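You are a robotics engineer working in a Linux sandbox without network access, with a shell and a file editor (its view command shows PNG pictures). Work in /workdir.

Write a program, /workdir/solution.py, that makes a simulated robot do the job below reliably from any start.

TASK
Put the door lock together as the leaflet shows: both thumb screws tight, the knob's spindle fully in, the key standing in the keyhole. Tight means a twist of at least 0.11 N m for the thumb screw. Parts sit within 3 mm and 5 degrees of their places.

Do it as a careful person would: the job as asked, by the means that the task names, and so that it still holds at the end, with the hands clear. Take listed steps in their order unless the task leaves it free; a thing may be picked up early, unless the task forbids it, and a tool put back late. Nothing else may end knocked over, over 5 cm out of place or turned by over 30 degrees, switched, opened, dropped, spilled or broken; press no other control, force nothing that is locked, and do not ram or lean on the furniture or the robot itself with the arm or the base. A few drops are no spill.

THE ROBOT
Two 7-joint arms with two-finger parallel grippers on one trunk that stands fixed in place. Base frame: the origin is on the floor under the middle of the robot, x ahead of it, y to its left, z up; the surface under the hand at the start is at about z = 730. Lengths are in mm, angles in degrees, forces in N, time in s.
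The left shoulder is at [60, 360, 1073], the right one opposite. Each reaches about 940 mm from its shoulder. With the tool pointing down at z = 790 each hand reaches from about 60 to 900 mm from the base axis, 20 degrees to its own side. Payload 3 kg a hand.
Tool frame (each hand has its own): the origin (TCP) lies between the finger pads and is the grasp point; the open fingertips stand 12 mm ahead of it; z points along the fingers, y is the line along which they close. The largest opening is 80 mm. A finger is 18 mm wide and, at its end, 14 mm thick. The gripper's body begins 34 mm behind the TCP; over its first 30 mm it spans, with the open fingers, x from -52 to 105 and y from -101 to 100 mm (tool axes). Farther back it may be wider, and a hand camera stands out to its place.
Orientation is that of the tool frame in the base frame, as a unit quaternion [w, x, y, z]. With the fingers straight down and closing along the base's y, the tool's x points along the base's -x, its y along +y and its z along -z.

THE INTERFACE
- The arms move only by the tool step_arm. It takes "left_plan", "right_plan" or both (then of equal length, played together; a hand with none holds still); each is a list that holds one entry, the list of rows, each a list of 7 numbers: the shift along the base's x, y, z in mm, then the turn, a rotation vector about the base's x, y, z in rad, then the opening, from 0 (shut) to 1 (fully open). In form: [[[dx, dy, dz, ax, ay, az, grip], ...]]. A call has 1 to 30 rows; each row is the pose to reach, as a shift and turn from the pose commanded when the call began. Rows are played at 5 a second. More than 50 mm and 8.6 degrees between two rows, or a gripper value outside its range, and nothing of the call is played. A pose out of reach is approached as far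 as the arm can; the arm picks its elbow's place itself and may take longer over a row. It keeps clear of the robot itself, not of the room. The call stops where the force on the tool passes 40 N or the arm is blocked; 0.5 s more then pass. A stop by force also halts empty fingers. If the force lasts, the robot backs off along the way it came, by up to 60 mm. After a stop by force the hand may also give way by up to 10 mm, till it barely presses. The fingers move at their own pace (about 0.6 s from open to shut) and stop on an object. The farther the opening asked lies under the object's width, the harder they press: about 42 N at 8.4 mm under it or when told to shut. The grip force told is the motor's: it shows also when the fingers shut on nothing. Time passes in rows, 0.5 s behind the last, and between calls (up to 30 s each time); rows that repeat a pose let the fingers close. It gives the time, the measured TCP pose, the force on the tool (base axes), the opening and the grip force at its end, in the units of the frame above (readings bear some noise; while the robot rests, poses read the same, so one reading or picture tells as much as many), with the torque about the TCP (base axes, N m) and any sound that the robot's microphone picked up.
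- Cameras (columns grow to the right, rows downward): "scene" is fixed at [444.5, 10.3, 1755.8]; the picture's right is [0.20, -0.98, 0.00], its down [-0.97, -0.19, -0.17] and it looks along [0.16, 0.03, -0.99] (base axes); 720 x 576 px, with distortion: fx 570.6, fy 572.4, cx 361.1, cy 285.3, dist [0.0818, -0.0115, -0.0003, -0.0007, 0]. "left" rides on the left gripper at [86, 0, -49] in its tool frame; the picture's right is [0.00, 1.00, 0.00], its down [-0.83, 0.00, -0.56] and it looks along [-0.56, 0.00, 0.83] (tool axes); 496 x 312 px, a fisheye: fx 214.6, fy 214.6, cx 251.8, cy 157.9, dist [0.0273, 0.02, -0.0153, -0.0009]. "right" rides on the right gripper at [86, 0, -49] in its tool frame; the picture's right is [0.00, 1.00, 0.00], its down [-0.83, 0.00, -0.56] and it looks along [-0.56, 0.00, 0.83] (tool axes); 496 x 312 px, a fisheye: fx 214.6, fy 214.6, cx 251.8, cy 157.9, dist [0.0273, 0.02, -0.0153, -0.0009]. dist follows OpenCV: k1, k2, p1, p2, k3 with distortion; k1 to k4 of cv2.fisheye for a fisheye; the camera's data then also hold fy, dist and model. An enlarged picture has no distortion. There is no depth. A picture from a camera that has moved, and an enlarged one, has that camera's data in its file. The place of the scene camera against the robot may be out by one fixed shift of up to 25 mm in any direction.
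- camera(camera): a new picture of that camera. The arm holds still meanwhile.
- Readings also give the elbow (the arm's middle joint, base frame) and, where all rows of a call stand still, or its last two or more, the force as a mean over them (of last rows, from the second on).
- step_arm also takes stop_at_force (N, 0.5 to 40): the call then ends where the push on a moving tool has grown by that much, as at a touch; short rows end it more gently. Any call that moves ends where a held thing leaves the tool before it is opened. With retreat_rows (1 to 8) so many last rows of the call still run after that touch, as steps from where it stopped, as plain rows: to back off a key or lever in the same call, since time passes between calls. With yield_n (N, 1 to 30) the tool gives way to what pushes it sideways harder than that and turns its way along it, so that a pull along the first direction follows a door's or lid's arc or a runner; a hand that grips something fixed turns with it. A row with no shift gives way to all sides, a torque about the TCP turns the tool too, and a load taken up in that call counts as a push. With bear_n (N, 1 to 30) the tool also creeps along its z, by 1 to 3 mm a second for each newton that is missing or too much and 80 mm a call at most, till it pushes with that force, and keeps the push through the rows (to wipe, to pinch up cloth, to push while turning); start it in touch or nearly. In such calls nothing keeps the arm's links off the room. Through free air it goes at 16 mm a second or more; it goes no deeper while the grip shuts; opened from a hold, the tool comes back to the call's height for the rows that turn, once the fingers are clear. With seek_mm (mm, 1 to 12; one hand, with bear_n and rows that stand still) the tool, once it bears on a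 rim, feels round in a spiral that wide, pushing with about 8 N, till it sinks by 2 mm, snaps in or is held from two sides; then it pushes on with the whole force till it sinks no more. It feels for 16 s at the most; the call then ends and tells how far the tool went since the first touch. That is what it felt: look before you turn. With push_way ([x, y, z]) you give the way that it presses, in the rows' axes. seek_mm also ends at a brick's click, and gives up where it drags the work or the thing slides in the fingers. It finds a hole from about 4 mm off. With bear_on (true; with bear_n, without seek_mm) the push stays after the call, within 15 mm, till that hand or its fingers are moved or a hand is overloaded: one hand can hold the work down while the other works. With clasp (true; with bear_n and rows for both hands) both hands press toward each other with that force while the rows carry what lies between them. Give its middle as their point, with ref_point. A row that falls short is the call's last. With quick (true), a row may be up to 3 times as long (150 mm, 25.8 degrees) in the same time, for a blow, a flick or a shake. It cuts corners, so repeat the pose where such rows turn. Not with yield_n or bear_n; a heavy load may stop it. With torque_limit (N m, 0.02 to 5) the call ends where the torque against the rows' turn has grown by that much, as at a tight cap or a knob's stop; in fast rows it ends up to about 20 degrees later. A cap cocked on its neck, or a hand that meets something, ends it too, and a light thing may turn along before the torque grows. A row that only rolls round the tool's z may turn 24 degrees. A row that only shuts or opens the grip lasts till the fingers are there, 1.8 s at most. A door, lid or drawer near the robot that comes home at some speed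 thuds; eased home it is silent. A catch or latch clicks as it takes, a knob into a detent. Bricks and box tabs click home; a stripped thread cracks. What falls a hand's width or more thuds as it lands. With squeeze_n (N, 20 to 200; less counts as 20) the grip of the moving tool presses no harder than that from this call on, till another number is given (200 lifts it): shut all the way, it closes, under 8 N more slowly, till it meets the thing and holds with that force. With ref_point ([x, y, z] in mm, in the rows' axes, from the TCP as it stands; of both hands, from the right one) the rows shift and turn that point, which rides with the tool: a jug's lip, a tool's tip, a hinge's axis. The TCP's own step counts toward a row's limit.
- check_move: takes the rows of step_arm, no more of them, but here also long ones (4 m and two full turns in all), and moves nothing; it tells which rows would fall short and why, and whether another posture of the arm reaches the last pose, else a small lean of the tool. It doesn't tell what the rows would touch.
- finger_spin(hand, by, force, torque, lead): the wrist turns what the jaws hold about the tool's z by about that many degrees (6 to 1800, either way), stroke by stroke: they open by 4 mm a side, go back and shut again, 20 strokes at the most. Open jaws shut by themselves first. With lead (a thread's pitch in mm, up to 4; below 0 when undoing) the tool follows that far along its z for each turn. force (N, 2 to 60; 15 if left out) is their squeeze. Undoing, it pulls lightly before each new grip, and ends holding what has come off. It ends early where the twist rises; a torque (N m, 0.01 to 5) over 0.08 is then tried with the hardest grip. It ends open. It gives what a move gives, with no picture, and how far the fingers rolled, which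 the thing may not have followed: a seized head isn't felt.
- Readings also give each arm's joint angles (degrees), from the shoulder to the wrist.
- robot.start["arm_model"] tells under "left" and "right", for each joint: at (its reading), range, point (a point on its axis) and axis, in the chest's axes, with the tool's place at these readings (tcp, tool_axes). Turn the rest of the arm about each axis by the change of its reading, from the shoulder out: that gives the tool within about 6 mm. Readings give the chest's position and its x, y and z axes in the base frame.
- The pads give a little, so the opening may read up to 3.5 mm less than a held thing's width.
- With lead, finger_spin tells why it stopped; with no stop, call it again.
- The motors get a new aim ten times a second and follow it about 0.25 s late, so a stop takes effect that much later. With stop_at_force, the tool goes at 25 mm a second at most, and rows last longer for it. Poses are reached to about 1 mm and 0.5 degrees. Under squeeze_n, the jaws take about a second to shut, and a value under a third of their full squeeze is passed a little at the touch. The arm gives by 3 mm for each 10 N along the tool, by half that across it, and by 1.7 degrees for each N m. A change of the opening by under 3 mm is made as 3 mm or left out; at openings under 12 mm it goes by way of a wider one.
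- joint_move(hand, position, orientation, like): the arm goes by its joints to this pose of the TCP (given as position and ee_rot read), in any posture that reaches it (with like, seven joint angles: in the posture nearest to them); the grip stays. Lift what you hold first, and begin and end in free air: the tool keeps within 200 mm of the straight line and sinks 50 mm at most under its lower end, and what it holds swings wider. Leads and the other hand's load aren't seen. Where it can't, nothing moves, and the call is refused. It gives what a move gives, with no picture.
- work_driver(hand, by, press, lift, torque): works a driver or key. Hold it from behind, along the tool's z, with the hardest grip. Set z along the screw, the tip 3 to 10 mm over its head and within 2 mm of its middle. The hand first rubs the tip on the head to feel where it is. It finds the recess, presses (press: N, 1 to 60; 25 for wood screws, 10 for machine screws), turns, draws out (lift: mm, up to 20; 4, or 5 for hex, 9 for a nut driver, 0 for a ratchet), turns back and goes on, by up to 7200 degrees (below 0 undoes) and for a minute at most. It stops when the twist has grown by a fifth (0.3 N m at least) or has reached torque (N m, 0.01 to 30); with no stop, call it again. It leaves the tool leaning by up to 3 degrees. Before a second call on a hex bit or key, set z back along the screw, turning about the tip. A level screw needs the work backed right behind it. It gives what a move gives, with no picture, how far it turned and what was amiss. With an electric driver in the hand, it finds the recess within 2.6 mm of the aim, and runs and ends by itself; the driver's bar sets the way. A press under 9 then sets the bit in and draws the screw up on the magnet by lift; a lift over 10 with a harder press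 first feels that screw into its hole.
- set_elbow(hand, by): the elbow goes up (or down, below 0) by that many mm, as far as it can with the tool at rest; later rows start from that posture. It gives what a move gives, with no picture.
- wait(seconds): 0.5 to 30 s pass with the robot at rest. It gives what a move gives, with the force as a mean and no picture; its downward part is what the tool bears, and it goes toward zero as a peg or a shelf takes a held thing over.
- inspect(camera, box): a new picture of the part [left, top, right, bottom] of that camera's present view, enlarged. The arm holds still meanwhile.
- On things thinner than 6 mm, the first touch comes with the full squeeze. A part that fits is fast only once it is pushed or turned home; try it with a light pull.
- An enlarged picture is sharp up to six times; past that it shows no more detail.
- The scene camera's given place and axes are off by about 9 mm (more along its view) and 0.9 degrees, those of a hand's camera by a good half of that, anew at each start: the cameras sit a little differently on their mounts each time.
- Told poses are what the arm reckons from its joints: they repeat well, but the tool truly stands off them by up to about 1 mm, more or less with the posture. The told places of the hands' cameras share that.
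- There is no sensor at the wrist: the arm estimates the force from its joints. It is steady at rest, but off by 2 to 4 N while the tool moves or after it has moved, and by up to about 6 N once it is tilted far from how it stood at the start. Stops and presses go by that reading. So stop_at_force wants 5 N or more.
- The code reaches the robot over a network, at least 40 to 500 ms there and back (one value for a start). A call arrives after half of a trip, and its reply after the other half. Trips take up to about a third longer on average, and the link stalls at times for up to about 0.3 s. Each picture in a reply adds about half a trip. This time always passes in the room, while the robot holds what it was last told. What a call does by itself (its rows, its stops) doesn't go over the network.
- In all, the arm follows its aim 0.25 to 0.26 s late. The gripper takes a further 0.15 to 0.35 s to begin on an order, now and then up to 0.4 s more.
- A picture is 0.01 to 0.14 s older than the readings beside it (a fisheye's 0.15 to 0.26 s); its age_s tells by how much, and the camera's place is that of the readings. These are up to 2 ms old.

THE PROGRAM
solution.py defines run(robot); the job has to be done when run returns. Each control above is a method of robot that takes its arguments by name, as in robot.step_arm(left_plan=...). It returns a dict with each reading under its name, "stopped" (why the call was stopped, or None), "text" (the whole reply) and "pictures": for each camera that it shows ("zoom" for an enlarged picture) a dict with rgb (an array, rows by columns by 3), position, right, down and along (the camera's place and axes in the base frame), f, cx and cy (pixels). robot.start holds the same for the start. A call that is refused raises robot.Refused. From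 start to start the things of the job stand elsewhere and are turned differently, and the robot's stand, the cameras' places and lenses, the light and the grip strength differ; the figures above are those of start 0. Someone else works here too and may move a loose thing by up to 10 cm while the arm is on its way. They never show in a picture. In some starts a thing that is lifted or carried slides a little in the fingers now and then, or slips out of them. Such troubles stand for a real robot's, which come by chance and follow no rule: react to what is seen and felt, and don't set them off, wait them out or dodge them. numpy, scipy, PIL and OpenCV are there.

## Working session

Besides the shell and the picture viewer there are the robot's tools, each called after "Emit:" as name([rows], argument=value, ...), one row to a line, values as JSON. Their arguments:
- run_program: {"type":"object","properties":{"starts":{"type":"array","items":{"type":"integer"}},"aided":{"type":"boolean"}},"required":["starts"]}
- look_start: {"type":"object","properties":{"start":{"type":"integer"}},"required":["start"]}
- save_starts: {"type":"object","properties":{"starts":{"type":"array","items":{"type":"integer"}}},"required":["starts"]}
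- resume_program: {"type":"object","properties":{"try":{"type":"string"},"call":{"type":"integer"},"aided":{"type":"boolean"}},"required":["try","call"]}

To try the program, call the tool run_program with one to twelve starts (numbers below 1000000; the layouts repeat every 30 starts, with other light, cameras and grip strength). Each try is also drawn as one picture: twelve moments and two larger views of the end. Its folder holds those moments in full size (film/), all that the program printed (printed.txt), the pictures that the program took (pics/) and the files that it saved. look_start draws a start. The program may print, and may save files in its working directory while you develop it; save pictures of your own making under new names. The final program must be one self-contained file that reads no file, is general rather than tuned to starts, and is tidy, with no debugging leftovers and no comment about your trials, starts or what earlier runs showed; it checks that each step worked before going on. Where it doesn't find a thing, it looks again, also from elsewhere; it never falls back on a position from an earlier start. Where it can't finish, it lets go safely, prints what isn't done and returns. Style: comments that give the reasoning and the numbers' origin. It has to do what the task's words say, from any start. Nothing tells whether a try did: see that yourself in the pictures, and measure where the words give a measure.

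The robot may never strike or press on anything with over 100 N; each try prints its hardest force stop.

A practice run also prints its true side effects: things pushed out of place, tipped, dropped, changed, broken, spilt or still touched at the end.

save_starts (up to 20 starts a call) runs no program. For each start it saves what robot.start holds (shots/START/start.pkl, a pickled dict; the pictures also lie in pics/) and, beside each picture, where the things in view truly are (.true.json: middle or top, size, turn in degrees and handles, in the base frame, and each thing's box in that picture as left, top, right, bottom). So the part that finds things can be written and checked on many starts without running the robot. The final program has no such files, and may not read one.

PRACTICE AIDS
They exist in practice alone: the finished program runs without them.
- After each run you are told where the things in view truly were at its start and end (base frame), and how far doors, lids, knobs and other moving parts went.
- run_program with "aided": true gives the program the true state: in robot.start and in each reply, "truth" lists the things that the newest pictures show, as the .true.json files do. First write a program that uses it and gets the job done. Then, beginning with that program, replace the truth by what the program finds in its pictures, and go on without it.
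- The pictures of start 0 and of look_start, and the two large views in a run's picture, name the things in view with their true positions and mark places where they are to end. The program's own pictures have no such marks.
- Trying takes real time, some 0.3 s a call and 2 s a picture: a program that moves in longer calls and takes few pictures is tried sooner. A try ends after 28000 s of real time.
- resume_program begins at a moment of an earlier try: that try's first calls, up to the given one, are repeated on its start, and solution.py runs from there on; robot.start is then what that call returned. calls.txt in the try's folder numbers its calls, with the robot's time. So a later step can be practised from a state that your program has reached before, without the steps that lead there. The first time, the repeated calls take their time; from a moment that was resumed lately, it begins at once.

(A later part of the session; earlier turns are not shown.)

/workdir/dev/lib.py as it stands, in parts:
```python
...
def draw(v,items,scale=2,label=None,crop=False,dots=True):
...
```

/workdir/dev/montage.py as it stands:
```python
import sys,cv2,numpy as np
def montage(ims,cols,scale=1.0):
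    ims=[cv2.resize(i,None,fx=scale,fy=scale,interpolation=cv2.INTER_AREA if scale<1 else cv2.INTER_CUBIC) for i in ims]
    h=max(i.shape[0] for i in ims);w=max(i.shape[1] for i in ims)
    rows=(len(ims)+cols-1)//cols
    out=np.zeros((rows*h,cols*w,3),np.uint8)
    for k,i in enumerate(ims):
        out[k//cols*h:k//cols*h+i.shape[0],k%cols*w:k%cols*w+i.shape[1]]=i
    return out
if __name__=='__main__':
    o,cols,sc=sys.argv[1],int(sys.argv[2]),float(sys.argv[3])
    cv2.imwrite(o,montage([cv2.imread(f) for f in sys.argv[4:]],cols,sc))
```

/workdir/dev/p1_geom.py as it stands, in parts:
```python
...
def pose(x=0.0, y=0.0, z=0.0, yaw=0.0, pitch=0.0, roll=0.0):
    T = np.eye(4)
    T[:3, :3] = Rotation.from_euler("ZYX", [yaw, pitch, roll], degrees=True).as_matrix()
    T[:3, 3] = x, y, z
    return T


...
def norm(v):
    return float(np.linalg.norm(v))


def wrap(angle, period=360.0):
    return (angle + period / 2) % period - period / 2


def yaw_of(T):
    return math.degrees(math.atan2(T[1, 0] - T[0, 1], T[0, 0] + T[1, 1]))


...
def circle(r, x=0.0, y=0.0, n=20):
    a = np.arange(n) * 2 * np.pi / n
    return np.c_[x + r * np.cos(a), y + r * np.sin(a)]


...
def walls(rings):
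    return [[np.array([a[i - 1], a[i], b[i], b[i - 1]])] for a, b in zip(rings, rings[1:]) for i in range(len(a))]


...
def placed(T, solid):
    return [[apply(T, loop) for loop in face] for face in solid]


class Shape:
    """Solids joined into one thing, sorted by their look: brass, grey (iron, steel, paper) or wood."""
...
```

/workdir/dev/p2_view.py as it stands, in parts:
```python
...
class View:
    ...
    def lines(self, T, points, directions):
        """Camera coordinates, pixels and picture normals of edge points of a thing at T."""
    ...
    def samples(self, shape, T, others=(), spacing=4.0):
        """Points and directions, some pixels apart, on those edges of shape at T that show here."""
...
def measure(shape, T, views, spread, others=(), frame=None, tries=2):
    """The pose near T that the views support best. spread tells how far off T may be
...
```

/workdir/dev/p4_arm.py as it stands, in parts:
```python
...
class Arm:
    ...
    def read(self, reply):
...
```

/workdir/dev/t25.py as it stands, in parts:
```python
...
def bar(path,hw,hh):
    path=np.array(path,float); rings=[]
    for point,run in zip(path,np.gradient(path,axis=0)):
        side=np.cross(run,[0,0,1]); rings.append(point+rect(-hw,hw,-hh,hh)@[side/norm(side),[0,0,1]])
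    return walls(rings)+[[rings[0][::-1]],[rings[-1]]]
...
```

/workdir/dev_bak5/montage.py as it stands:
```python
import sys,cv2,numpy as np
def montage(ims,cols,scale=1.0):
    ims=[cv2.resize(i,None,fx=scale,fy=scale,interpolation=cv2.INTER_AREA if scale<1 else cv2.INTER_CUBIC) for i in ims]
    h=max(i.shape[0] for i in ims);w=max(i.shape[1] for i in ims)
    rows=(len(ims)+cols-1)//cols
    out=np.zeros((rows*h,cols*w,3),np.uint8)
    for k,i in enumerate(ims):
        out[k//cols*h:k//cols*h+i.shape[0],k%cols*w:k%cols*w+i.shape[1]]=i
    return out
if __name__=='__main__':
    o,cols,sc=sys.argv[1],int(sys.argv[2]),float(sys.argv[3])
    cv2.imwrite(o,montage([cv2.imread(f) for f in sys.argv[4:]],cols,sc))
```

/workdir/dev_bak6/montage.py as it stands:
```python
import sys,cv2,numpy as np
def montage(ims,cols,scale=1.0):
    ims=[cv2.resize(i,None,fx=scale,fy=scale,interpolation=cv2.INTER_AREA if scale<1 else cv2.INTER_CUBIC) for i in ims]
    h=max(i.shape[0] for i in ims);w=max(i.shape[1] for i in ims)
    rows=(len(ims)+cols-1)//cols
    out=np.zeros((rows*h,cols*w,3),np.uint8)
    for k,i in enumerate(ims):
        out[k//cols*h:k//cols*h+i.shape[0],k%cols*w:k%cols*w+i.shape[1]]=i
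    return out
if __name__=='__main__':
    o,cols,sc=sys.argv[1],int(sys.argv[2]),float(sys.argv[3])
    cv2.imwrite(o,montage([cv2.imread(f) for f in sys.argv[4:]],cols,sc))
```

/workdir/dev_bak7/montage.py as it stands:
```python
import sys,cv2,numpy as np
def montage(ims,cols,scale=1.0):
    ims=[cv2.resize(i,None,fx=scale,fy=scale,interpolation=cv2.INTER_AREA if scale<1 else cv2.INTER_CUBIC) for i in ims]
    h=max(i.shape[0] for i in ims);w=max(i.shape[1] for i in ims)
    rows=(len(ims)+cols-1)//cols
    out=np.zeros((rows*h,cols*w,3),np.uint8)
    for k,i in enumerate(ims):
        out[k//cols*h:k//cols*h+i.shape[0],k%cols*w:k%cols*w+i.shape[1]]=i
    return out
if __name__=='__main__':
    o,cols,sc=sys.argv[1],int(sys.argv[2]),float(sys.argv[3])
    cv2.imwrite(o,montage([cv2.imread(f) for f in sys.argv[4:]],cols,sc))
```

```bash
cd /workdir; cat dev/p8_job.py
```

```text
# ----------------------------------------------------------------------------
# The job.
# ----------------------------------------------------------------------------

# A screw meets its thread with the tip 18.8 mm up, and is home at 14.5 mm. The thread is M5 x 0.8.
THREAD, HOME, PITCH = 18.8, 14.5, 0.8
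# N m: a fifth over the 0.11 asked for; or only just over it, should the pads slip on the head before that.
TIGHT, JUST_TIGHT = 0.13, 0.115
# The leaflet's steps: each part with its seat in the case's frame.
STEPS = [("dead bolt", pose(27.7, -13, FLOOR)), *(("lever", pose(*PIVOT, FLOOR + 2.85 * k)) for k in (1, 2, 3)),
         ("latch bolt", pose(52.3, 34.1, FLOOR)), ("follower", pose(*HUB, FLOOR)), ("spring", pose(*SPRING_PIN, FLOOR)),
         ("cover", pose(z=RIM)), *(("thumb screw", pose(*at, THREAD - 0.5)) for at in BOSSES),
         ("knob", pose(*HUB, 6.1)), ("key", pose(*KEYHOLE, FLOOR))]
# The steps under the cover and from the cover on; with each group, those whose parts then lie loose and in sight.
STAGES = (range(0, 7), range(3, 7)), (range(7, 12), range(10, 12))


class Job(Hands):
    def __init__(self, robot):
        super().__init__(robot)
        self.fitted = {}  # the number of each step that is done, and its part
        self.attempt = 0  # how often the present step has been tried before
        self.place = None  # where the case was put for the work

    def persist(self, step, *arguments):
        """Repeats a step till it tells that it is done; after trouble, finds out how things stand first."""
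        troubled, last, self.bench.unrest = False, "it does not come right", 0
        for self.attempt in range(12):
            try:
                if troubled:
                    self.recover()
                troubled = False
                if step(*arguments):
                    return
            except (Trouble, IndexError, ValueError) as trouble:  # the last two: nothing at all found in a picture
                self.bench.unrest += 2 * (self.attempt > 0)
                troubled, last = True, trouble
                print(f"Trying again: {trouble}.")
        raise Stuck(last)

    def put_away(self, arm):
        """Sets the load down on a free place near by."""
        thing = arm.load
        arm.reach(raised(arm.T, max(0, self.bench.depth(thing.points, 2, [thing]) + 8)), step=5)
        held = Move(0, arm, Grasp(inv(arm.hold), arm.gripped + 1), 0)
        move = (thing.kind.lies is None and self.bench.detour(thing, [held], thing.middle)) or self.bench.righting(thing, [held])
        if not move:
            raise Stuck(f"there is no place to set the {thing.name} down")
        self.set_down(move)

    def recover(self):
        """Empties the hands, then makes sure of the thing in work and of the lock."""
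        for arm in self.arms:
            if arm.holds():
                self.put_away(arm)
            elif arm.T[2, 3] < self.bench.table + 150:
                arm.load = None
                arm.open_to(max(arm.width + 5, arm.opening))
                arm.go(raised(arm.T, 40), step=8)
            arm.load = None
        if self.subject:
            for thing in dict.fromkeys([self.lock(), self.subject]):
                self.find_again(thing)

    def get_bearings(self):
        """Calibrates both cameras and finds the things."""
        self.case, self.bench.things, shots, views = None, [], {}, []
        for arm in self.arms:
            self.use(arm)
            shots[arm] = self.see_fingers(arm)
            views += self.survey(arm)
        self.case, heights = self.add("case", self.find_case(views)[0]), []
        for arm in self.arms[::-1]:
            if not self.calibrate(arm, shots[arm]):
                raise Trouble("the case does not show from near by")
            heights.append(self.case.T[2, 3])
        self.bench.table = float(np.mean(heights))
        self.find_parts(views)
        return True

    def set_aside(self, thing, place):
        """Takes a loose part off another, or out of the room that the work at place needs."""
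        bench = self.bench
        bench.reserved = Thing("workplace", place)
        move = bench.detour(thing, bench.takes(thing), thing.middle) or bench.righting(thing, bench.takes(thing))
        bench.reserved = None
        if not move:
            raise Stuck(f"there is no place to set the {thing.name} aside")
        self.take(thing, move)
        self.set_down(move)

    def find_missing(self):
        """Searches again for a part that the first look missed; it may lie under the cover."""
        missing = [name for name in LOOSE if not self.bench.all(name)]
        if missing:
            T = self.search(missing[0])
            if T is None:
                self.set_aside(self.bench.all("cover")[0], self.bench.all("cover")[0].T)
                T = self.search(missing[0])
            if T is None:
                raise Stuck(f"the {missing[0]} cannot be found")
            self.add(missing[0], T)
        return len(missing) < 2

    def make_room(self):
        """Takes the cover off any part that it lies on, and brings the case where both hands reach all of it."""
        bench, case, cover = self.bench, self.case, self.bench.all("cover")[0]
        place, blocking = bench.workplace(case)
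        if place is None:
            raise Stuck("there is no room to work")
        if any(cover.depth(thing.points, 0) > 0 for thing in bench.things if thing.name in LOOSE and thing is not cover):
            blocking = [cover]
        if blocking:
            self.set_aside(blocking[0], place)
            return False
        if place is not case.T:
            move = bench.cheapest(case, bench.takes(case)[:10], [place], [0])
            if not move:
                raise Trouble("the case cannot be brought to its place")
            self.take(case, move)
            self.set_down(move)
            self.check_lock(move.arm, (2, 2, 1, 0.15, 0.15, 1))
        self.place = case.T
        return True

    def sits(self, thing, seat):
        """Whether a part is well within the 3 mm and 5 degrees allowed; if so, it is noted as part of the lock."""
        off = twist(inv(self.case.T @ seat) @ thing.T)
        off[5] *= len(thing.kind.turns) == 1  # a round part's yaw does not show
        # No part can sink under its seat: what reads so is the picture's error along the line of sight.
        if norm(off[:2]) < 2 and -3 < off[2] < 2 and norm(off[3:]) < 3.5:
            thing.seat = seat @ pose(*off[:2], 0, off[5])
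            thing.T = self.case.T @ thing.seat
        return thing.seat is not None

    def install(self, name, seat):
        """One go at a step: the part into its seat, or else to a place where it can be taken better."""
        if self.lock() is self.case and gap(self.case.T, self.place, self.case.kind.keys) > 25:  # someone has moved it
            self.make_room()
            return False
        bench, goals = self.bench, [self.case.T @ seat @ pose(yaw=turn) for turn in KINDS[name].turns]
        loose = [thing for thing in bench.all(name) if thing.seat is None]
        if any(self.sits(thing, seat) for thing in loose):
            return True
        # A part that has ended up on the lock comes first: it is in the way of the others.
        loose = [thing for thing in loose if bench.covers(self.case, self.case.T, [thing])] or loose
        routes = [route for route in ((*bench.route(thing, goals), thing) for thing in loose) if route[0]]
        if not routes:
            raise Stuck(f"no hand can bring the {name} to its place")
        move, final, thing = min(routes, key=lambda route: route[0].cost + 5 * (not route[1]))
        arm = move.arm
        self.take(thing, move)
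        if not final:
            self.set_down(move)
            return False
        if name == "knob":  # only now does it show how the spindle is turned
            self.check_spindle(arm)
            move = bench.cheapest(thing, [Move(0, arm, Grasp(inv(arm.hold), move.grasp.width), 0)], goals, [0])
            if not move:
                raise Trouble("the knob cannot be put in as it is held")
        seat = inv(self.case.T) @ move.goal
        self.insert(move, seat)
        self.let_go(arm, move.grasp.width)
        self.check_lock(arm, (0.6, 0.6, 0.5, 0.1, 0.1, 0.5))
        thing.T = self.case.T @ seat
        if not self.locate(thing, arm.look(np.r_[thing.points - 3, thing.points + 3]), (1, 1, 1, 1, 1, 2)):
            raise Trouble(f"the {name} does not show in its seat")
        return self.sits(thing, seat)

    def screw_height(self, arm, screw):
        """Measures how high a screw stands in its hole, from the hand above it."""
        self.check_lock(arm, (2, 2, 0.5, 0.1, 0.1, 1.5))
        views = arm.look(np.r_[screw.points - 4, screw.points + 4])
        fit = measure(SCREW, screw.T, views, (0.2, 0.2, 2.5, 0.3, 0.3, 0.1), self.occluders(screw.points, screw))
        if fit.support < SURE:
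            screw.seat = None
            raise Stuck("a thumb screw has left its hole")
        screw.seat = pose(*screw.seat[:2, 3], (inv(self.case.T) @ fit.T)[2, 3])
        screw.T = self.case.T @ screw.seat
        return screw.seat[2, 3]

    def tighten(self, screw):
        """One go at turning a screw home: done when the wrist has felt the twist and the head is seen to be down."""
        self.subject = screw
        moves = [move for move in self.bench.takes(screw) if not move.grasp.leans]
        if not moves:
            raise Stuck("no hand can reach a thumb screw")
        move = min(moves, key=lambda move: move.cost + abs(move.arm.roll(screw.T @ move.grasp.T)[0]) / 60
                   + norm(move.arm.T[:3, 3] - screw.middle) / 200)
        arm = move.arm
        self.use(arm)
        self.travel(arm, raised(screw.T @ move.grasp.T, 30), 26)
        upright = hand_at((0, 0, 0), lean_and_heading(arm.T)[1])
        height = self.screw_height(arm, screw)
        goal = self.trim(arm, pose(*apply(screw.T, move.grasp.T[:3, 3])) @ upright, np.zeros((1, 3)))
        arm.go(raised(goal, 30))
        if arm.lower(goal, 5) > 2:
            raise Trouble("the fingers met something on the way down to a thumb screw")
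        # A turn more than it should take; no more, since slipping pads climb off the head.
        left, stopped = 360 * (max(0, height - HOME) / PITCH + 1), None
        while left > 30 and not stopped:
            arm.call("finger_spin", hand=arm.name, by=float(min(left, 900)), lead=PITCH,
                     torque=TIGHT if self.attempt < 4 else JUST_TIGHT)
            left -= max(arm.reply["fingers rolled"], 90)
            stopped = arm.reply["stopped"]
        felt = "torque asked for" in str(stopped)
        arm.opening = max(arm.width, 24)
        self.rise(arm)
        height = self.screw_height(arm, screw)
        return felt and height < HOME + 1.2

    def carry_out(self, step):
        name, seat = STEPS[step]
        self.persist(self.install, name, seat)
        part = next(thing for thing in self.bench.all(name) if thing.seat is not None and thing not in self.fitted.values())
        if name == "thumb screw":
            self.persist(self.tighten, part)
        self.fitted[step] = part

    def complete(self, steps):
        for step in steps:
            if step not in self.fitted:
                self.carry_out(step)

    def review(self, steps):
        """Looks the lock over from two sides, since one step may have shifted another's part.
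        Where a part shows better somewhere off its seat, or not at all, its step is open again."""
        lock = self.subject = self.lock()
        parts = {step: self.fitted[step] for step in steps if step in self.fitted}
        views = self.close_views(np.vstack([thing.points for thing in (lock, *parts.values())]), 2, 220, widest=0.46)
        if not self.locate(lock, views, LEVEL):
            raise Trouble("the lock is not where it was")
        for step, part in parts.items():
            there, off = (measure(part.shape, part.T, views, spread, self.occluders(part.points, part), tries=3)
                          for spread in ((0.6, 0.6, 0.4, 0.4, 0.4, 0.8), (3, 3, 0.5, 0.4, 0.4, 5)))
            shifted = gap(off.T, part.T, part.kind.keys) > 2.5 and off.support > there.support + 0.08
            if shifted or max(there.support, off.support) < 0.8 * SURE:
                print(f"The {part.name} seems to be off its seat.")
                part.seat, self.subject = None, self.fitted.pop(step)
                self.find_again(part)
        return True

    def assemble(self):
        for steps, loose in STAGES:
            self.complete(steps)
            self.persist(self.review, loose)
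            self.complete(steps)

    def run(self):
        for step in (self.get_bearings, self.find_missing, self.make_room):
            self.persist(step)
        self.assemble()

    def withdraw(self):
        """Lets go of what is still held, as low as it will go, and takes both hands away."""
        for arm in self.arms:
            try:
                if arm.holds():
                    arm.lower(raised(arm.T, self.bench.table - arm.T[2, 3]), 4)
                    self.let_go(arm, arm.width, 4)
                arm.load = None
                self.park(arm)
            except Trouble as trouble:
                print(f"While withdrawing: {trouble}.")


def run(robot):
    job = Job(robot)
    try:
        job.run()
        print("The lock is put together.")
    except Stuck as reason:
        left = [name for step, (name, _) in enumerate(STEPS) if step not in job.fitted]
        print(f"Stopped, because {reason}. Not done: {', '.join(left) or 'the last look at the lock'}.")
    finally:
        job.withdraw()
```

```bash
cd /workdir; cat dev/lib.py dev/t23.py dev/t24.py dev/t25.py dev/hooks.py dev/ckpt.py dev/e16.py dev/mk.sh; ls runs | tail -30; nproc; df -h . | tail -1
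```

```text
import sys,pickle,glob,json,time,types
sys.path.insert(0,'/workdir/dev')
import os
for f in ('p1_geom','p2_view','p3_models','p4_arm','p5_plan','p6_find','p7_hands','p8_job'):
    if os.path.exists(f'/workdir/dev/{f}.py'): exec(compile(open(f'/workdir/dev/{f}.py').read(),f,'exec'))
from montage import montage
np.set_printoptions(precision=2,suppress=True,linewidth=200)
def pics(d,pat='*_zoom.json'):
    out=[]
    for f in sorted(glob.glob(d+'/pics/'+pat)):
        p=json.load(open(f)); p['rgb']=cv2.imread(f[:-4]+'png')[:,:,::-1].copy(); p['file']=f; out.append(p)
    return out
def fakearm(n): return types.SimpleNamespace(name=n,mounting=np.eye(4))
def survey(n,wide=False):
    d=[d for k in ('009','011','012','013') for d in glob.glob(f'/workdir/runs/{k}_start{n}')][0]
    A=[fakearm('left'),fakearm('right')]
    V=[View(p,A[i//10]) for i,p in enumerate(pics(d)) if wide or p['f']>500]
    if os.path.exists(f'/workdir/dev/cal/{n}.pkl'):
        for a,x in zip(A,pickle.load(open(f'/workdir/dev/cal/{n}.pkl','rb'))): a.mounting=nudge(x)
    for a in A: a.wood=np.median(np.vstack([colour(v.tone[::8,::8]).reshape(-1,3) for v in V if v.arm is a]),0)
    return V
def truth(n):
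    out={}
    for c in ('scene','left','right'):
        for x in json.load(open(f'/workdir/shots/{n}/pics/000_{c}.true.json'))['things']: out[(x['name'],tuple(x['centre']))]=x
    return list(out.values())
def draw(v,items,scale=2,label=None,crop=False,dots=True):
    im=cv2.resize(v.rgb[:,:,::-1],None,fx=scale,fy=scale,interpolation=cv2.INTER_CUBIC); U=[]
    for k,(shape,T) in enumerate(items):
        p,d=v.samples(shape,T,[x for j,x in enumerate(items) if j!=k],spacing=4)
        uv=v.pixels(apply(inv(v.camera)@T,p)); U.append(uv)
        for p in uv if dots else []: cv2.circle(im,tuple(np.int32(((p+0.5)*scale-0.5)*16)),10,[(255,0,0),(0,0,255),(0,200,0),(255,0,255)][k%4],-1,cv2.LINE_AA,4)
    if crop and len(U[0]):
        lo=np.maximum(U[0].min(0)-15,0)*scale; hi=(U[0].max(0)+15)*scale; im=im[int(lo[1]):int(hi[1]),int(lo[0]):int(hi[0])].copy()
    if label is not None: cv2.putText(im,str(label),(5,20),0,0.6,(255,0,0),2)
    return im
def true_things(truth):
    names = {'lock case': 'case', 'lock lever': 'lever', 'square-holed follower': 'follower', 'latch spring': 'spring', 'lock cover': 'cover', 'door knob': 'knob', 'iron key': 'key','lock leaflet':'leaflet'}
    out = []
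    for t in truth:
        n = names.get(t['name'], t['name'])
        if n not in KINDS: continue
        sh = KINDS[n].shape; z = t['foot_top_z'][0]
        T=pose(*t['centre'][:2], z, t['yaw']) @ pose(*-sh.middle[:2])
        if n=='leaflet': T=pose(*t['centre'][:2], z, t['yaw']+90) @ pose(*-sh.middle[:2])
        if t['tilt']>2:
            if n=='knob': T=pose(*t['centre'], t['yaw'],t['tilt']) @ pose(*-sh.middle)
            else: T=pose(*t['centre'], t['yaw']) @ pose(*-sh.middle)
        out.append(Thing(n,T))
    return out
class FakeRobot:
    def __init__(s,n): s.start=pickle.load(open(f'/workdir/shots/{n}/start.pkl','rb'))
def plot(B,extra=(),scale=0.45):
    im=np.full((int(700*scale),int(1400*scale),3),255,np.uint8)
    px=lambda P:np.int32(np.c_[700-P[:,1],1150-P[:,0]]*scale)
    if B.outline is not None: cv2.polylines(im,[px(B.outline.reshape(-1,2))],True,(0,150,0))
    for t,c in [(t,(0,0,0)) for t in B.things]+[(t,(0,0,255)) for t in extra]:
        for q in px(t.points): 
            if 0<=q[1]<im.shape[0] and 0<=q[0]<im.shape[1]: im[q[1],q[0]]=c
    return im
exec(open('/workdir/dev/replay.py').read())
def state(d,n,k):
    S=Job(FakeRobot(n%30)); st=pickle.load(open(f'{d}/state_{k}.pkl','rb'))
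    S.bench.table,S.bench.outline=st['table'],st['outline']
    for nm,T,seat in st['things']: S.add(nm,T).seat=seat
    S.case=S.bench.all('case')[0]
    for a,(m,w,b,o) in zip(S.arms,st['arms']): a.mounting,a.wood=m,w
    return S
if __name__=='__main__':
  ims=[]
  for n in map(int,sys.argv[1:]):
    d=f'/workdir/runs/033_start{n}'; S=state(d,n,7); txt=open(d+'/log.txt').read()
    c=int(re.search(r'c(\d+)\] seated spring',txt).group(1)); side=re.findall(r'== spring (\w+)',txt)[-1]
    arm=S.arms[side=='right']; sp=S.bench.all('spring')[0]
    v=View(pic_of(d,c)[0],arm); vs=[View(p,arm) for k in range(c-6,c) for p in pic_of(d,k)]; vs=[w for w in vs if norm(w.told[:3,3]-v.told[:3,3])<0.5]
    S.locate(S.case,vs,LEVEL); seat=S.case.T@STEPS[6][1]; oth=S.occluders(sp.points,sp)
    print(n,'views',len(vs))
    for yaw in range(-4,7):
        f=refine(SPRING,seat@pose(yaw=yaw),[v],np.array([1,1,0.7,0.3,0.3,0.05]),seat,others=oth)
        print('  ',yaw,round(f.support,3),twist(inv(seat)@f.T))
        if yaw in (1,4): ims.append(draw(v,[(SPRING,f.T)],3,f'{n} {yaw}',True))
  for k,im in enumerate(ims): cv2.imwrite(f'/workdir/out/s{k}.png',im)
exec(open('/workdir/dev/t23.py').read().split("if __name__")[0])
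# rectified pictures of the spring on the table at leg height, in the fitted spring's frame
ims=[]; data=[]
for run,n in [('033',131),('033',132),('033',133),('033',134),('033',137),('033',138),('033',140),('033',141),('030',121),('030',123),('030',129),('030',135)]:
    d=f'/workdir/runs/{run}_start{n}'; S=state(d,n,6); txt=open(d+'/log.txt').read()
    m=re.search(r'== spring (\w+).*\n(?:.*unw.*\n)*.*c(\d+)\]   fit \d+ spring  v1.*\n.*c(\d+)\]   fit \d+ spring  v2',txt)
    if not m: print('none',n); continue
    arm=S.arms[m.group(1)=='right']; sp=S.bench.all('spring')[0]
    V=[View(pic_of(d,int(c))[0],arm) for c in m.groups()[1:]]
    f=measure(SPRING,sp.T,V,(2,2,1,0.3,0.3,3),tries=4); 
    t=[x for x in truth(n%30) if 'spring' in x['name']][0]
    print(n,round(f.support,2),'yaw',round(yaw_of(f.T),1),'true',t['yaw'],t['size'] if 'size' in t else '',apply(f.T,SPRING.middle),t['centre'])
    data.append((n,V,f.T,t))
    v=V[1]; sc=14; seen=inv(v.camera)@f.T@pose(-30,22,2.5)@np.diag([1/sc,-1/sc,1,1])
    H=np.array([[v.f,0,v.centre[0]],[0,v.f,v.centre[1]],[0,0,1]])@seen[:3,[0,1,3]]
    im=cv2.warpPerspective(v.rgb[:,:,::-1].copy(),H,(72*sc,34*sc),flags=cv2.INTER_CUBIC|cv2.WARP_INVERSE_MAP)
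    p,_=v.samples(SPRING,f.T,(),3); uv=v.pixels(apply(inv(v.camera)@f.T,p)); q=cv2.perspectiveTransform(uv[None],np.linalg.inv(H))[0]
    for x in q: cv2.circle(im,tuple(np.int32(x*16)),16,(255,0,255),-1,cv2.LINE_AA,4)
    cv2.putText(im,str(n),(5,20),0,0.7,(255,0,0),2); ims.append(im)
cv2.imwrite('/workdir/out/m.png',np.vstack([np.hstack(ims[k:k+2]) for k in range(0,8,2)]))
pickle.dump([(n,[(v.rgb,v.f,v.centre,v.camera) for v in V],T,t) for n,V,T,t in data],open('/workdir/out/spr.pkl','wb'))
exec(open('/workdir/dev/t23.py').read().split("if __name__")[0])
D=pickle.load(open('/workdir/out/spr.pkl','rb')); data=[]
for n,V,T,t in D:
    vs=[View(dict(rgb=rgb,f=f,cx=c[0],cy=c[1],right=cam[:3,0],down=cam[:3,1],along=cam[:3,2],position=cam[:3,3]),fakearm('l')) for rgb,f,c,cam in V]
    data.append([n,vs[1:],T,t['yaw']])
    d=glob.glob(f'/workdir/runs/03[03]_start{n}')[0]; S=state(d,n,6); txt=open(d+'/log.txt').read()
    m=re.search(r'== spring (\w+).*grasp \[([^\]]*)\] \[([^\]]*)\]',txt); arm=S.arms[m.group(1)=='right']
    g=hand_at(list(map(float,m.group(2).split())),float(m.group(3).split()[-1]))
    for c in list(dict.fromkeys(re.findall(r'c(\d+)\]   fit \d+ spring hand',txt)))[:2]:
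        v=View(pic_of(d,int(c))[0],arm); v.blockers=[(FINGER_SHADE,v.tool@T) for T in finger_poses(11)]
        T=v.tool@inv(g); f=measure(SPRING,T,[v],(1,1,1,0.5,0.5,3),tries=4); data.append([n,[v],f.T,None])
def bar(path,hw,hh):
    path=np.array(path,float); rings=[]
    for point,run in zip(path,np.gradient(path,axis=0)):
        side=np.cross(run,[0,0,1]); rings.append(point+rect(-hw,hw,-hh,hh)@[side/norm(side),[0,0,1]])
    return walls(rings)+[[rings[0][::-1]],[rings[-1]]]
def coil(p): return bar([(p[0]*math.cos(a),p[0]*math.sin(a),p[1]+p[2]*a/2/np.pi) for a in np.linspace(0,10*math.pi+p[5]/5,81)],p[3],p[4])
def leg(yaw,off,x0,x1,hw,z0,z1): return placed(pose(yaw=yaw),box(x0,x1,off-hw,off+hw,z0,z1))
# coil R z0 pitch hw hh end | short yaw off x0 x1 | long yaw off x1 | hw z0 z1
P=np.array([5.05,1.7,2.47,0.75,0.9,0, 164.65,5.14,0.45,23.5, 22.05,0.8,40.9, 0.6,0.8,2.8])
def full(P): return Shape(grey=[coil(P[:6]),leg(*P[6:10],*P[13:]),leg(P[10],P[11],5.5,P[12],*P[13:])])
def score(sh):
    tot=0;cnt=0
    for n,vs,T,t in data:
        v=vs[0]; p,d=v.samples(sh,T,(),4); _,uv,nm=v.lines(T,p,d)
        a,b=(cv2.remap(v.tone,np.float32(uv+k*nm)[None],None,cv2.INTER_LINEAR)[0] for k in (-1,1))
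        g=np.linalg.norm(a-b,axis=1)/2; tot+=np.sqrt(g).sum(); cnt+=len(g)
    return tot/cnt
scale=np.array([1,1,0.25,1,1,2, 3,1,2,2, 2,1,2, 1,1,1]); I=np.eye(16)
dirs=[I[k]*scale[k] for k in range(16)]+[I[0]+I[3],I[0]-I[3],I[1]+I[4],I[1]-I[4],I[1]-0.3*I[2],3*I[6]-0.8*I[7],2*I[10]-0.9*I[11],I[14]+I[15]]
for it,step in enumerate((0.25,0.15,0.1,0.07,0.05)):
    sh=full(P); S=[]
    for e in data:
        f=measure(sh,e[2],e[1],(0.7,0.7,0.5,0.3,0.3,1.5),tries=4); e[2]=f.T; S.append((f.support,np.nan if e[3] is None else wrap(yaw_of(f.T)-e[3])))
    S=np.array(S); print('support',S[:,0].mean(),S[:,0].min(),'yaw',S[::3,1],flush=True)
    best=score(sh)
    for dv in dirs:
        for s in (step,-step):
            sc=score(full(P+s*dv))
            if sc>best: best,P=sc,P+s*dv; break
    print(it,round(best,4),P,flush=True)
pickle.dump(P,open('/workdir/out/legs.pkl','wb')); sh=full(P)
ims=[cv2.resize(draw(e[1][0],[(sh,e[2])],2.2,e[0],True),None,fx=0.6,fy=0.6,interpolation=cv2.INTER_AREA) for e in data[3:15]]
for k,im in enumerate(ims): cv2.imwrite(f'/workdir/out/s{k}.png',im)
# ---- dev only ----
import pickle, os, time
np.set_printoptions(precision=2, suppress=True, linewidth=200)
LOG = open('log.txt', 'w'); COUNT = [0]; CLOCK = [0]
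def log(*a):
    print(f'[{CLOCK[0]:.0f}s c{CALLS[0]}]', *a, file=LOG, flush=True)
CALLS = [0]
class Spy:
    def __init__(s, robot): s._r = robot; s.start = robot.start; s.Refused = robot.Refused
    def __getattr__(s, name):
        f = getattr(s._r, name)
        def g(**kw):
            r = f(**kw); CALLS[0] += 1; CLOCK[0] = r.get('t', CLOCK[0])
            if r.get('truth'): s.truth = r['truth']
            if name == 'finger_spin': log('  keys', [k for k in r if not k.startswith(('left', 'right'))]) if CALLS[0] % 50 == 0 or not hasattr(Spy, 'seen') else 0; Spy.seen = 1
            extra = [l for l in r['text'].split('\n') if not l.startswith(('t:', 'left_', 'right_', 'chest', 'left joints', 'right joints')) and l.strip()]
            if extra and name != 'inspect': log('  !', name, {k: v for k, v in kw.items() if 'plan' not in k}, ' | '.join(extra).replace('; the commanded pose now lies on the row\'s line, as far along as the tool got', '')[:400])
            return r
        return g
def name_of(shape): return next((k.name for k in KINDS.values() if k.shape is shape), 'other')
_measure = measure
def measure(shape, T, views, spread, others=(), frame=None, tries=2):
    fit = _measure(shape, T, views, spread, others, frame, tries)
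    fr = pose(*apply(T, shape.middle)) if frame is None else frame
    COUNT[0] += 1
    sd = np.sqrt(np.diag(np.linalg.inv(fit.information + np.diag(1 / np.square(spread)))))
    log(f'  fit {COUNT[0]} {name_of(shape)} {"hand" if views[0].told is MOUNT else ""} v{len(views)} n{fit.count} s{fit.support:.2f} d', twist(inv(fr) @ fit.T @ inv(T) @ fr), 'sd', sd)
    v = max(views[-4:], key=lambda v: len(v.samples(shape, fit.T, (), 12)[0]) * v.f); im = cv2.resize(v.rgb[:, :, ::-1], None, fx=1.5, fy=1.5, interpolation=cv2.INTER_CUBIC)
    p, d = v.samples(shape, fit.T, others, 5)
    for q in v.pixels(apply(inv(v.camera) @ fit.T, p)): cv2.circle(im, tuple(np.int32(((q + .5) * 1.5 - .5) * 16)), 10, (255, 0, 255), -1, cv2.LINE_AA, 4)
    cv2.putText(im, f'{COUNT[0]} {name_of(shape)} {fit.support:.2f}', (5, 20), 0, 0.7, (255, 0, 0), 2)
    os.makedirs('fits', exist_ok=True); cv2.imwrite(f'fits/{COUNT[0]:03d}.jpg', im)
    return fit
def true_things(truth, table=730):
    names = {'lock case': 'case', 'lock lever': 'lever', 'square-holed follower': 'follower', 'latch spring': 'spring', 'lock cover': 'cover', 'door knob': 'knob', 'iron key': 'key'}
    out = []
    for t in truth:
        n = names.get(t['name'], t['name'])
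        if n not in KINDS: continue
        sh = KINDS[n].shape; z = t['foot_top_z'][0]
        out.append(Thing(n, pose(*t['centre'][:2], z, t['yaw']) @ pose(*-sh.middle[:2])))
    return out

def wrap_method(cls, name, before=None, after=None):
    f = getattr(cls, name)
    def g(s, *a, **k):
        if before: before(s, *a, **k)
        r = f(s, *a, **k)
        if after: after(s, r, *a, **k)
        return r
    setattr(cls, name, g)
def _exc(s, *a): Exception.__init__(s, *a); log(type(s).__name__.upper(), *a)
Trouble.__init__ = _exc; Stuck.__init__ = _exc
wrap_method(Job, 'take', lambda s, t, m: log('==', t.name, m.arm.name, 'cost', round(m.cost, 1), 'at', t.middle.round(), 'tilt', round(tilt_of(t.T)), 'grasp', m.grasp.T[:3, 3], np.round(np.r_[lean_and_heading(m.grasp.T)]), m.opening, m.drop, 'wind', round(m.arm.winding())))
wrap_method(Job, 'set_down', lambda s, m: log('set_down', m.arm.load.name, m.goal[:3, 3].round(), 'tilt', round(tilt_of(m.goal))))
wrap_method(Job, 'insert', lambda s, m, seat: log('insert', m.arm.load.name))
wrap_method(Job, 'check_hold', None, lambda s, r, arm: s.case and norm((arm.load.middle - s.case.middle)[:2]) < 90 and log('  held', twist(inv(s.case.T) @ arm.load.T), arm.reply['stopped']))
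wrap_method(Job, 'sits', lambda s, t, seat: norm((inv(s.case.T @ seat) @ t.T)[:3, 3]) < 30 and log('seated', t.name, twist(inv(s.case.T @ seat) @ t.T)))
wrap_method(Job, 'screw_height', None, lambda s, r, *a: log('screw', round(r, 2), s.case.T[:2, 3], round(yaw_of(s.case.T), 1)))
wrap_method(Job, 'examine', None, lambda s, r, n, T, t: log('examined', n, apply(T, KINDS[n].shape.middle), '->', apply(r.T, KINDS[n].shape.middle), 'tilt', round(tilt_of(r.T)), 's', round(r.support, 2)))
wrap_method(Job, 'find_again', lambda s, t: log('find again', t.name, t.middle), lambda s, r, t: log('found again', t.name, t.middle, 'tilt', round(tilt_of(t.T))))
wrap_method(Job, 'calibrate', None, lambda s, r, arm, shots: log('calibrated', arm.name, twist(arm.mounting), s.case.T[:3, 3], round(yaw_of(s.case.T), 1), r))
wrap_method(Job, 'find_parts', None, lambda s, r, v: log('found', [(t.name, t.middle.round().tolist(), round(yaw_of(t.T))) for t in s.bench.things]))
wrap_method(Bench, 'workplace', None, lambda s, r, c: r[0] is not None and log('workplace', r[0][:2, 3], round(yaw_of(r[0])), [b.name for b in r[1]]))
wrap_method(Job, 'carry_out', lambda s, step: save_state(s, step))
wrap_method(Job, 'review', lambda s, steps: log('review', steps))
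wrap_method(Arm, 'unwind', lambda s: log('unwind', s.name, round(s.winding())), lambda s, r: log('unwound', round(s.winding())))
wrap_method(Job, 'check_spindle', None, lambda s, r, arm: log('spindle', arm.votes.argmax() / 2, 'room yaw', round(yaw_of(arm.load.T), 1)))
_run = run
def run(robot): _run(Spy(robot))
# dev checkpoints: state saved before each step, for resume_program
def save_state(job, tag):
    st=dict(table=job.bench.table, outline=job.bench.outline, things=[(t.name,t.T,t.seat) for t in job.bench.things],
            arms=[(a.mounting,a.wood,a.bias,a.opening) for a in job.arms], calls=CALLS[0], t=CLOCK[0], fitted={k: job.bench.things.index(t) for k, t in job.fitted.items()})
    pickle.dump(st,open(f'state_{tag}.pkl','wb')); log('## checkpoint',tag,'call',CALLS[0])
def load_state(job, st):
    job.bench.table, job.bench.outline = st['table'], st['outline']
    for n,T,seat in st['things']: job.add(n,T).seat=seat
    job.case=job.bench.all('case')[0]; job.place=job.case.T
    for a,(m,w,b,o) in zip(job.arms,st['arms']): a.mounting,a.wood,a.bias,a.opening=m,w,b,o; a.read(job.robot.start)
    CALLS[0]=st['calls']; job.fitted={k: job.bench.things[i] for k, i in st.get('fitted', {}).items()}
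def resumed(robot, start):
    spy=Spy(robot); old=pickle.load(open(start,'rb'))
    spy.start={**old, **robot.start, 'pictures': old['pictures']}
    return spy

def trial_insert(self, move, seat):
    arm, thing = move.arm, move.arm.load
    def tool(height, aside=(0, 0)):
        return raised(self.case.T @ pose(*aside) @ seat, height) @ inv(arm.hold)
    def check(spread):
        self.check_hold(arm); self.check_lock(arm, spread)
    clear = max(0, self.bench.depth(apply(self.case.T @ seat, thing.kind.skin), 4, [thing])) + 4
    self.travel(arm, arm.within_reach(tool(clear + 15)))
    check((2, 2, 1, 0.15, 0.15, 1))
    for k, aside in enumerate([(1.3,0),(0,1.2),(0,-1.2),(1.0,1.0),(-1.1,-0.9),(1.8,0)]*2):
        arm.reach(tool(clear), step=15)
        check((0.6, 0.6, 0.4, 0.1, 0.1, 0.5))
        goal = self.trim(arm, tool(move.drop, aside), apply(arm.hold, thing.kind.keys))
        arm.go(raised(goal, round(arm.T[2, 3] - goal[2, 3])))
        c0=self.case.T.copy(); t0=CLOCK[0]
        landed = arm.go(goal, step=2, stop_at_force=7) and arm.T[2, 3] > goal[2, 3] + 2
        z0=arm.T[2,3]-goal[2,3]
        if landed:
            if k<6:
                here=arm.T
                arm.play([here]*2+[pose(*xy)@here for r in (1.0,1.7) for xy in circle(r,n=10)]+[here]*4, bear_n=6, push_way=[0,0,-1])
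            else:
                arm.play([arm.T] * 2, bear_n=7, seek_mm=2, push_way=[0, 0, -1])
        f=arm.reply[arm.name+'_contact_force']
        check((2,2, 0.4, 0.1, 0.1, 1.5))
        over = apply(inv(self.case.T) @ thing.T, thing.kind.keys) - apply(seat, thing.kind.keys)
        log('TRIAL', thing.name, k, aside, 'landed', bool(landed), round(z0,1), 'now', round(arm.T[2,3]-goal[2,3],1), 'over', over[:,2], 'case moved', twist(inv(c0)@self.case.T), 'f', f, 'dt', round(CLOCK[0]-t0))
        arm.reach(raised(arm.T, max(0, clear - over[:, 2].min())), step=4)
    _ins(self, move, seat)
_ins=Job.insert; Job.insert=trial_insert
def run(robot):
    t = robot.start['t']
    n, k = (127, 4) if t < 300 else (121, 5)
    job = Job(resumed(robot, f'/workdir/shots/{n % 30}/start.pkl'))
    load_state(job, pickle.load(open(f'/workdir/runs/030_start{n}/state_{k}.pkl','rb')))
    job.carry_out(k)
    job.carry_out(k + 1)
#!/bin/bash
cd /workdir; cat "$@" > solution.py; python3 -c "import ast;ast.parse(open('solution.py').read())"
027_start101
027_start105
027_start106
027_start109
027_start114
027_start117
027_start99
028_start105
029_start0
029_start14
029_start2
029_start22
030_start121
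030_start123
030_start127
030_start129
030_start135
030_start144
030_start145
030_start147
031_start127
032_start127
033_start131
033_start132
033_start133
033_start134
033_start137
033_start138
033_start140
033_start141
2
/dev/vda        252G   11G   71G  14% /
```

```bash
cd /workdir; cp -r dev dev_bak8 2>/dev/null; cat > dev/t26.py <<'EOF'
src=open('/workdir/dev/t25.py').read()
exec(src.split("def bar(")[0])
N=int(sys.argv[1])
def hexw(path,r):
    path = np.array(path, float); rings = []
    for point, run in zip(path, np.gradient(path, axis=0)):
        side = np.cross(run, [0, 0, 1])
        rings.append(point + circle(r, n=N) @ [side / norm(side), np.cross(run, side) / norm(run) / norm(side)])
    return walls(rings) + [[rings[0][::-1]], [rings[-1]]]
def coil(p): return hexw([(p[0]*math.cos(a),p[0]*math.sin(a),p[1]+p[2]*a/2/np.pi) for a in np.linspace(p[4]/5,10*math.pi+p[5]/5,71)],p[3])
def leg(yaw,off,x0,x1,r,z): return placed(pose(yaw=yaw),hexw([(x0,off,z),(x1,off,z)],r))
# coil R z0 pitch r start end | short yaw off x0 x1 | long yaw off x1 | r z1 z2
P=np.array([5.15,1.7,2.46,1.0,0,0, 164.65,5.14,0.3,23.1, 21.35,1.12,40.6, 1.0,1.75,1.75])
def full(P): return Shape(grey=[coil(P[:6]),leg(*P[6:10],P[13],P[14]),leg(P[10],P[11],5.5,P[12],P[13],P[15])])
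def score(sh):
    tot=0;cnt=0
    for n,vs,T,t in data:
        v=vs[0]; p,d=v.samples(sh,T,(),4); _,uv,nm=v.lines(T,p,d)
        a,b=(cv2.remap(v.tone,np.float32(uv+k*nm)[None],None,cv2.INTER_LINEAR)[0] for k in (-1,1))
        g=np.linalg.norm(a-b,axis=1)/2; tot+=np.sqrt(g).sum(); cnt+=len(g)
    return tot/cnt
scale=np.array([1,1,0.25,1,2,2, 3,1,2,2, 2,1,2, 1,1,1]); I=np.eye(16)
dirs=[I[k]*scale[k] for k in range(16)]+[I[0]+I[3],I[0]-I[3],I[1]+I[3],I[1]-I[3],I[1]-0.3*I[2],3*I[6]-0.8*I[7],2*I[10]-0.9*I[11],I[14]+I[15]]
for it,step in enumerate((0.2,0.12,0.08,0.05)):
    sh=full(P); S=[]
    for e in data:
        f=measure(sh,e[2],e[1],(0.7,0.7,0.5,0.3,0.3,1.5),tries=4); e[2]=f.T; S.append((f.support,np.nan if e[3] is None else wrap(yaw_of(f.T)-e[3])))
    S=np.array(S); print('support',S[:,0].mean(),S[:,0].min(),'yaw',S[::3,1],flush=True)
    best=score(sh)
    for dv in dirs:
        for s in (step,-step):
            sc=score(full(P+s*dv))
            if sc>best: best,P=sc,P+s*dv; break
    print(it,round(best,4),P,flush=True)
pickle.dump(P,open(f'/workdir/out/legs{N}.pkl','wb')); sh=full(P)
ims=[cv2.resize(draw(e[1][0],[(sh,e[2])],2.2,e[0],True),None,fx=0.6,fy=0.6,interpolation=cv2.INTER_AREA) for e in data[3:15]]
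for k,im in enumerate(ims): cv2.imwrite(f'/workdir/out/s{N}_{k}.png',im)
EOF
export OMP_NUM_THREADS=1; (time python3 dev/t26.py 6 > out/t26_6.txt 2>&1) 2>&1 | grep real & (python3 dev/t26.py 12 > out/t26_12.txt 2>&1); wait; cat out/t26_6.txt out/t26_12.txt
```

```text
real	1m42.299s
support 0.7310825130746124 0.6569296040824145 yaw [ 0.24 -0.64 -0.3  -0.32  0.18  0.51 -0.34 -0.25  0.2   0.03 -0.35 -0.18]
0 0.3445 [  5.35   1.9    2.4    1.     0.4    0.   165.25   5.14   0.3   23.1   21.35   1.12  40.6    1.2    1.75   1.75]
support 0.7595822775658632 0.6867119553374701 yaw [ 0.15 -0.37 -0.39  0.65 -0.11  0.79 -0.59  0.11  0.22  0.09 -0.38  0.01]
1 0.3608 [  5.35   2.02   2.36   1.12   0.16   0.   164.89   5.24   0.3   23.1   21.35   1.12  40.6    1.08   1.75   1.75]
support 0.7710531362533884 0.6507578442582037 yaw [ 0.34 -0.41 -0.36  0.8  -0.08  1.17 -0.58  0.19  0.25 -0.03 -0.33  0.02]
2 0.3688 [  5.27   2.1    2.34   1.12   0.16   0.   164.65   5.3    0.3   23.26  21.51   1.05  40.6    1.16   1.75   1.75]
support 0.7803519467722688 0.6978826909791209 yaw [ 0.21 -0.4  -0.35  0.76 -0.2   0.89 -0.63  0.19  0.24  0.07 -0.41  0.01]
3 0.3758 [  5.27   2.15   2.32   1.12   0.16  -0.1  164.65   5.3    0.3   23.16  21.41   1.09  40.6    1.11   1.75   1.75]
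support 0.7912035615099511 0.6548025626224442 yaw [ 0.19 -0.77 -0.28 -0.47  0.25  0.88 -0.32 -0.21  0.4   0.19 -0.22 -0.24]
0 0.3831 [  5.15   1.5    2.52   1.     0.4    0.   164.05   5.3    0.3   23.1   21.35   1.12  40.6    1.     1.75   1.75]
support 0.8061286256899971 0.665386955608526 yaw [ 0.26 -0.76 -0.2  -0.45  0.24  1.49 -0.22 -0.18  0.55  0.49 -0.16 -0.19]
1 0.3926 [  5.15   1.5    2.52   1.     0.16   0.   164.05   5.3    0.3   23.1   21.35   1.12  40.6    1.     1.75   1.75]
support 0.8089746428550992 0.6754714971774385 yaw [ 0.22 -0.78 -0.2  -0.41  0.29  1.67 -0.21 -0.08  0.56  0.76 -0.13 -0.31]
2 0.3983 [  5.23   1.5    2.52   1.     0.16   0.   164.05   5.3    0.3   23.1   21.51   1.05  40.6    1.     1.83   1.75]
support 0.8147155549496495 0.6745983559560846 yaw [ 0.25 -0.7  -0.12 -0.39  0.27  1.69 -0.21 -0.11  0.6   0.78 -0.15 -0.22]
3 0.4043 [  5.23   1.5    2.52   1.     0.16  -0.1  164.2    5.3    0.3   23.2   21.51   1.05  40.6    1.     1.88   1.75]
```

```bash
cd /workdir; python3 dev/montage.py out/m.png 4 1.0 out/s6_{0,1,2,3}.png out/s12_{0,1,2,3}.png out/s6_{4,5,7,8}.png out/s12_{4,5,7,8}.png; python3 -c "
import cv2;print(cv2.imread('/workdir/out/m.png').shape)"
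```

```text
(2232, 2140, 3)
```

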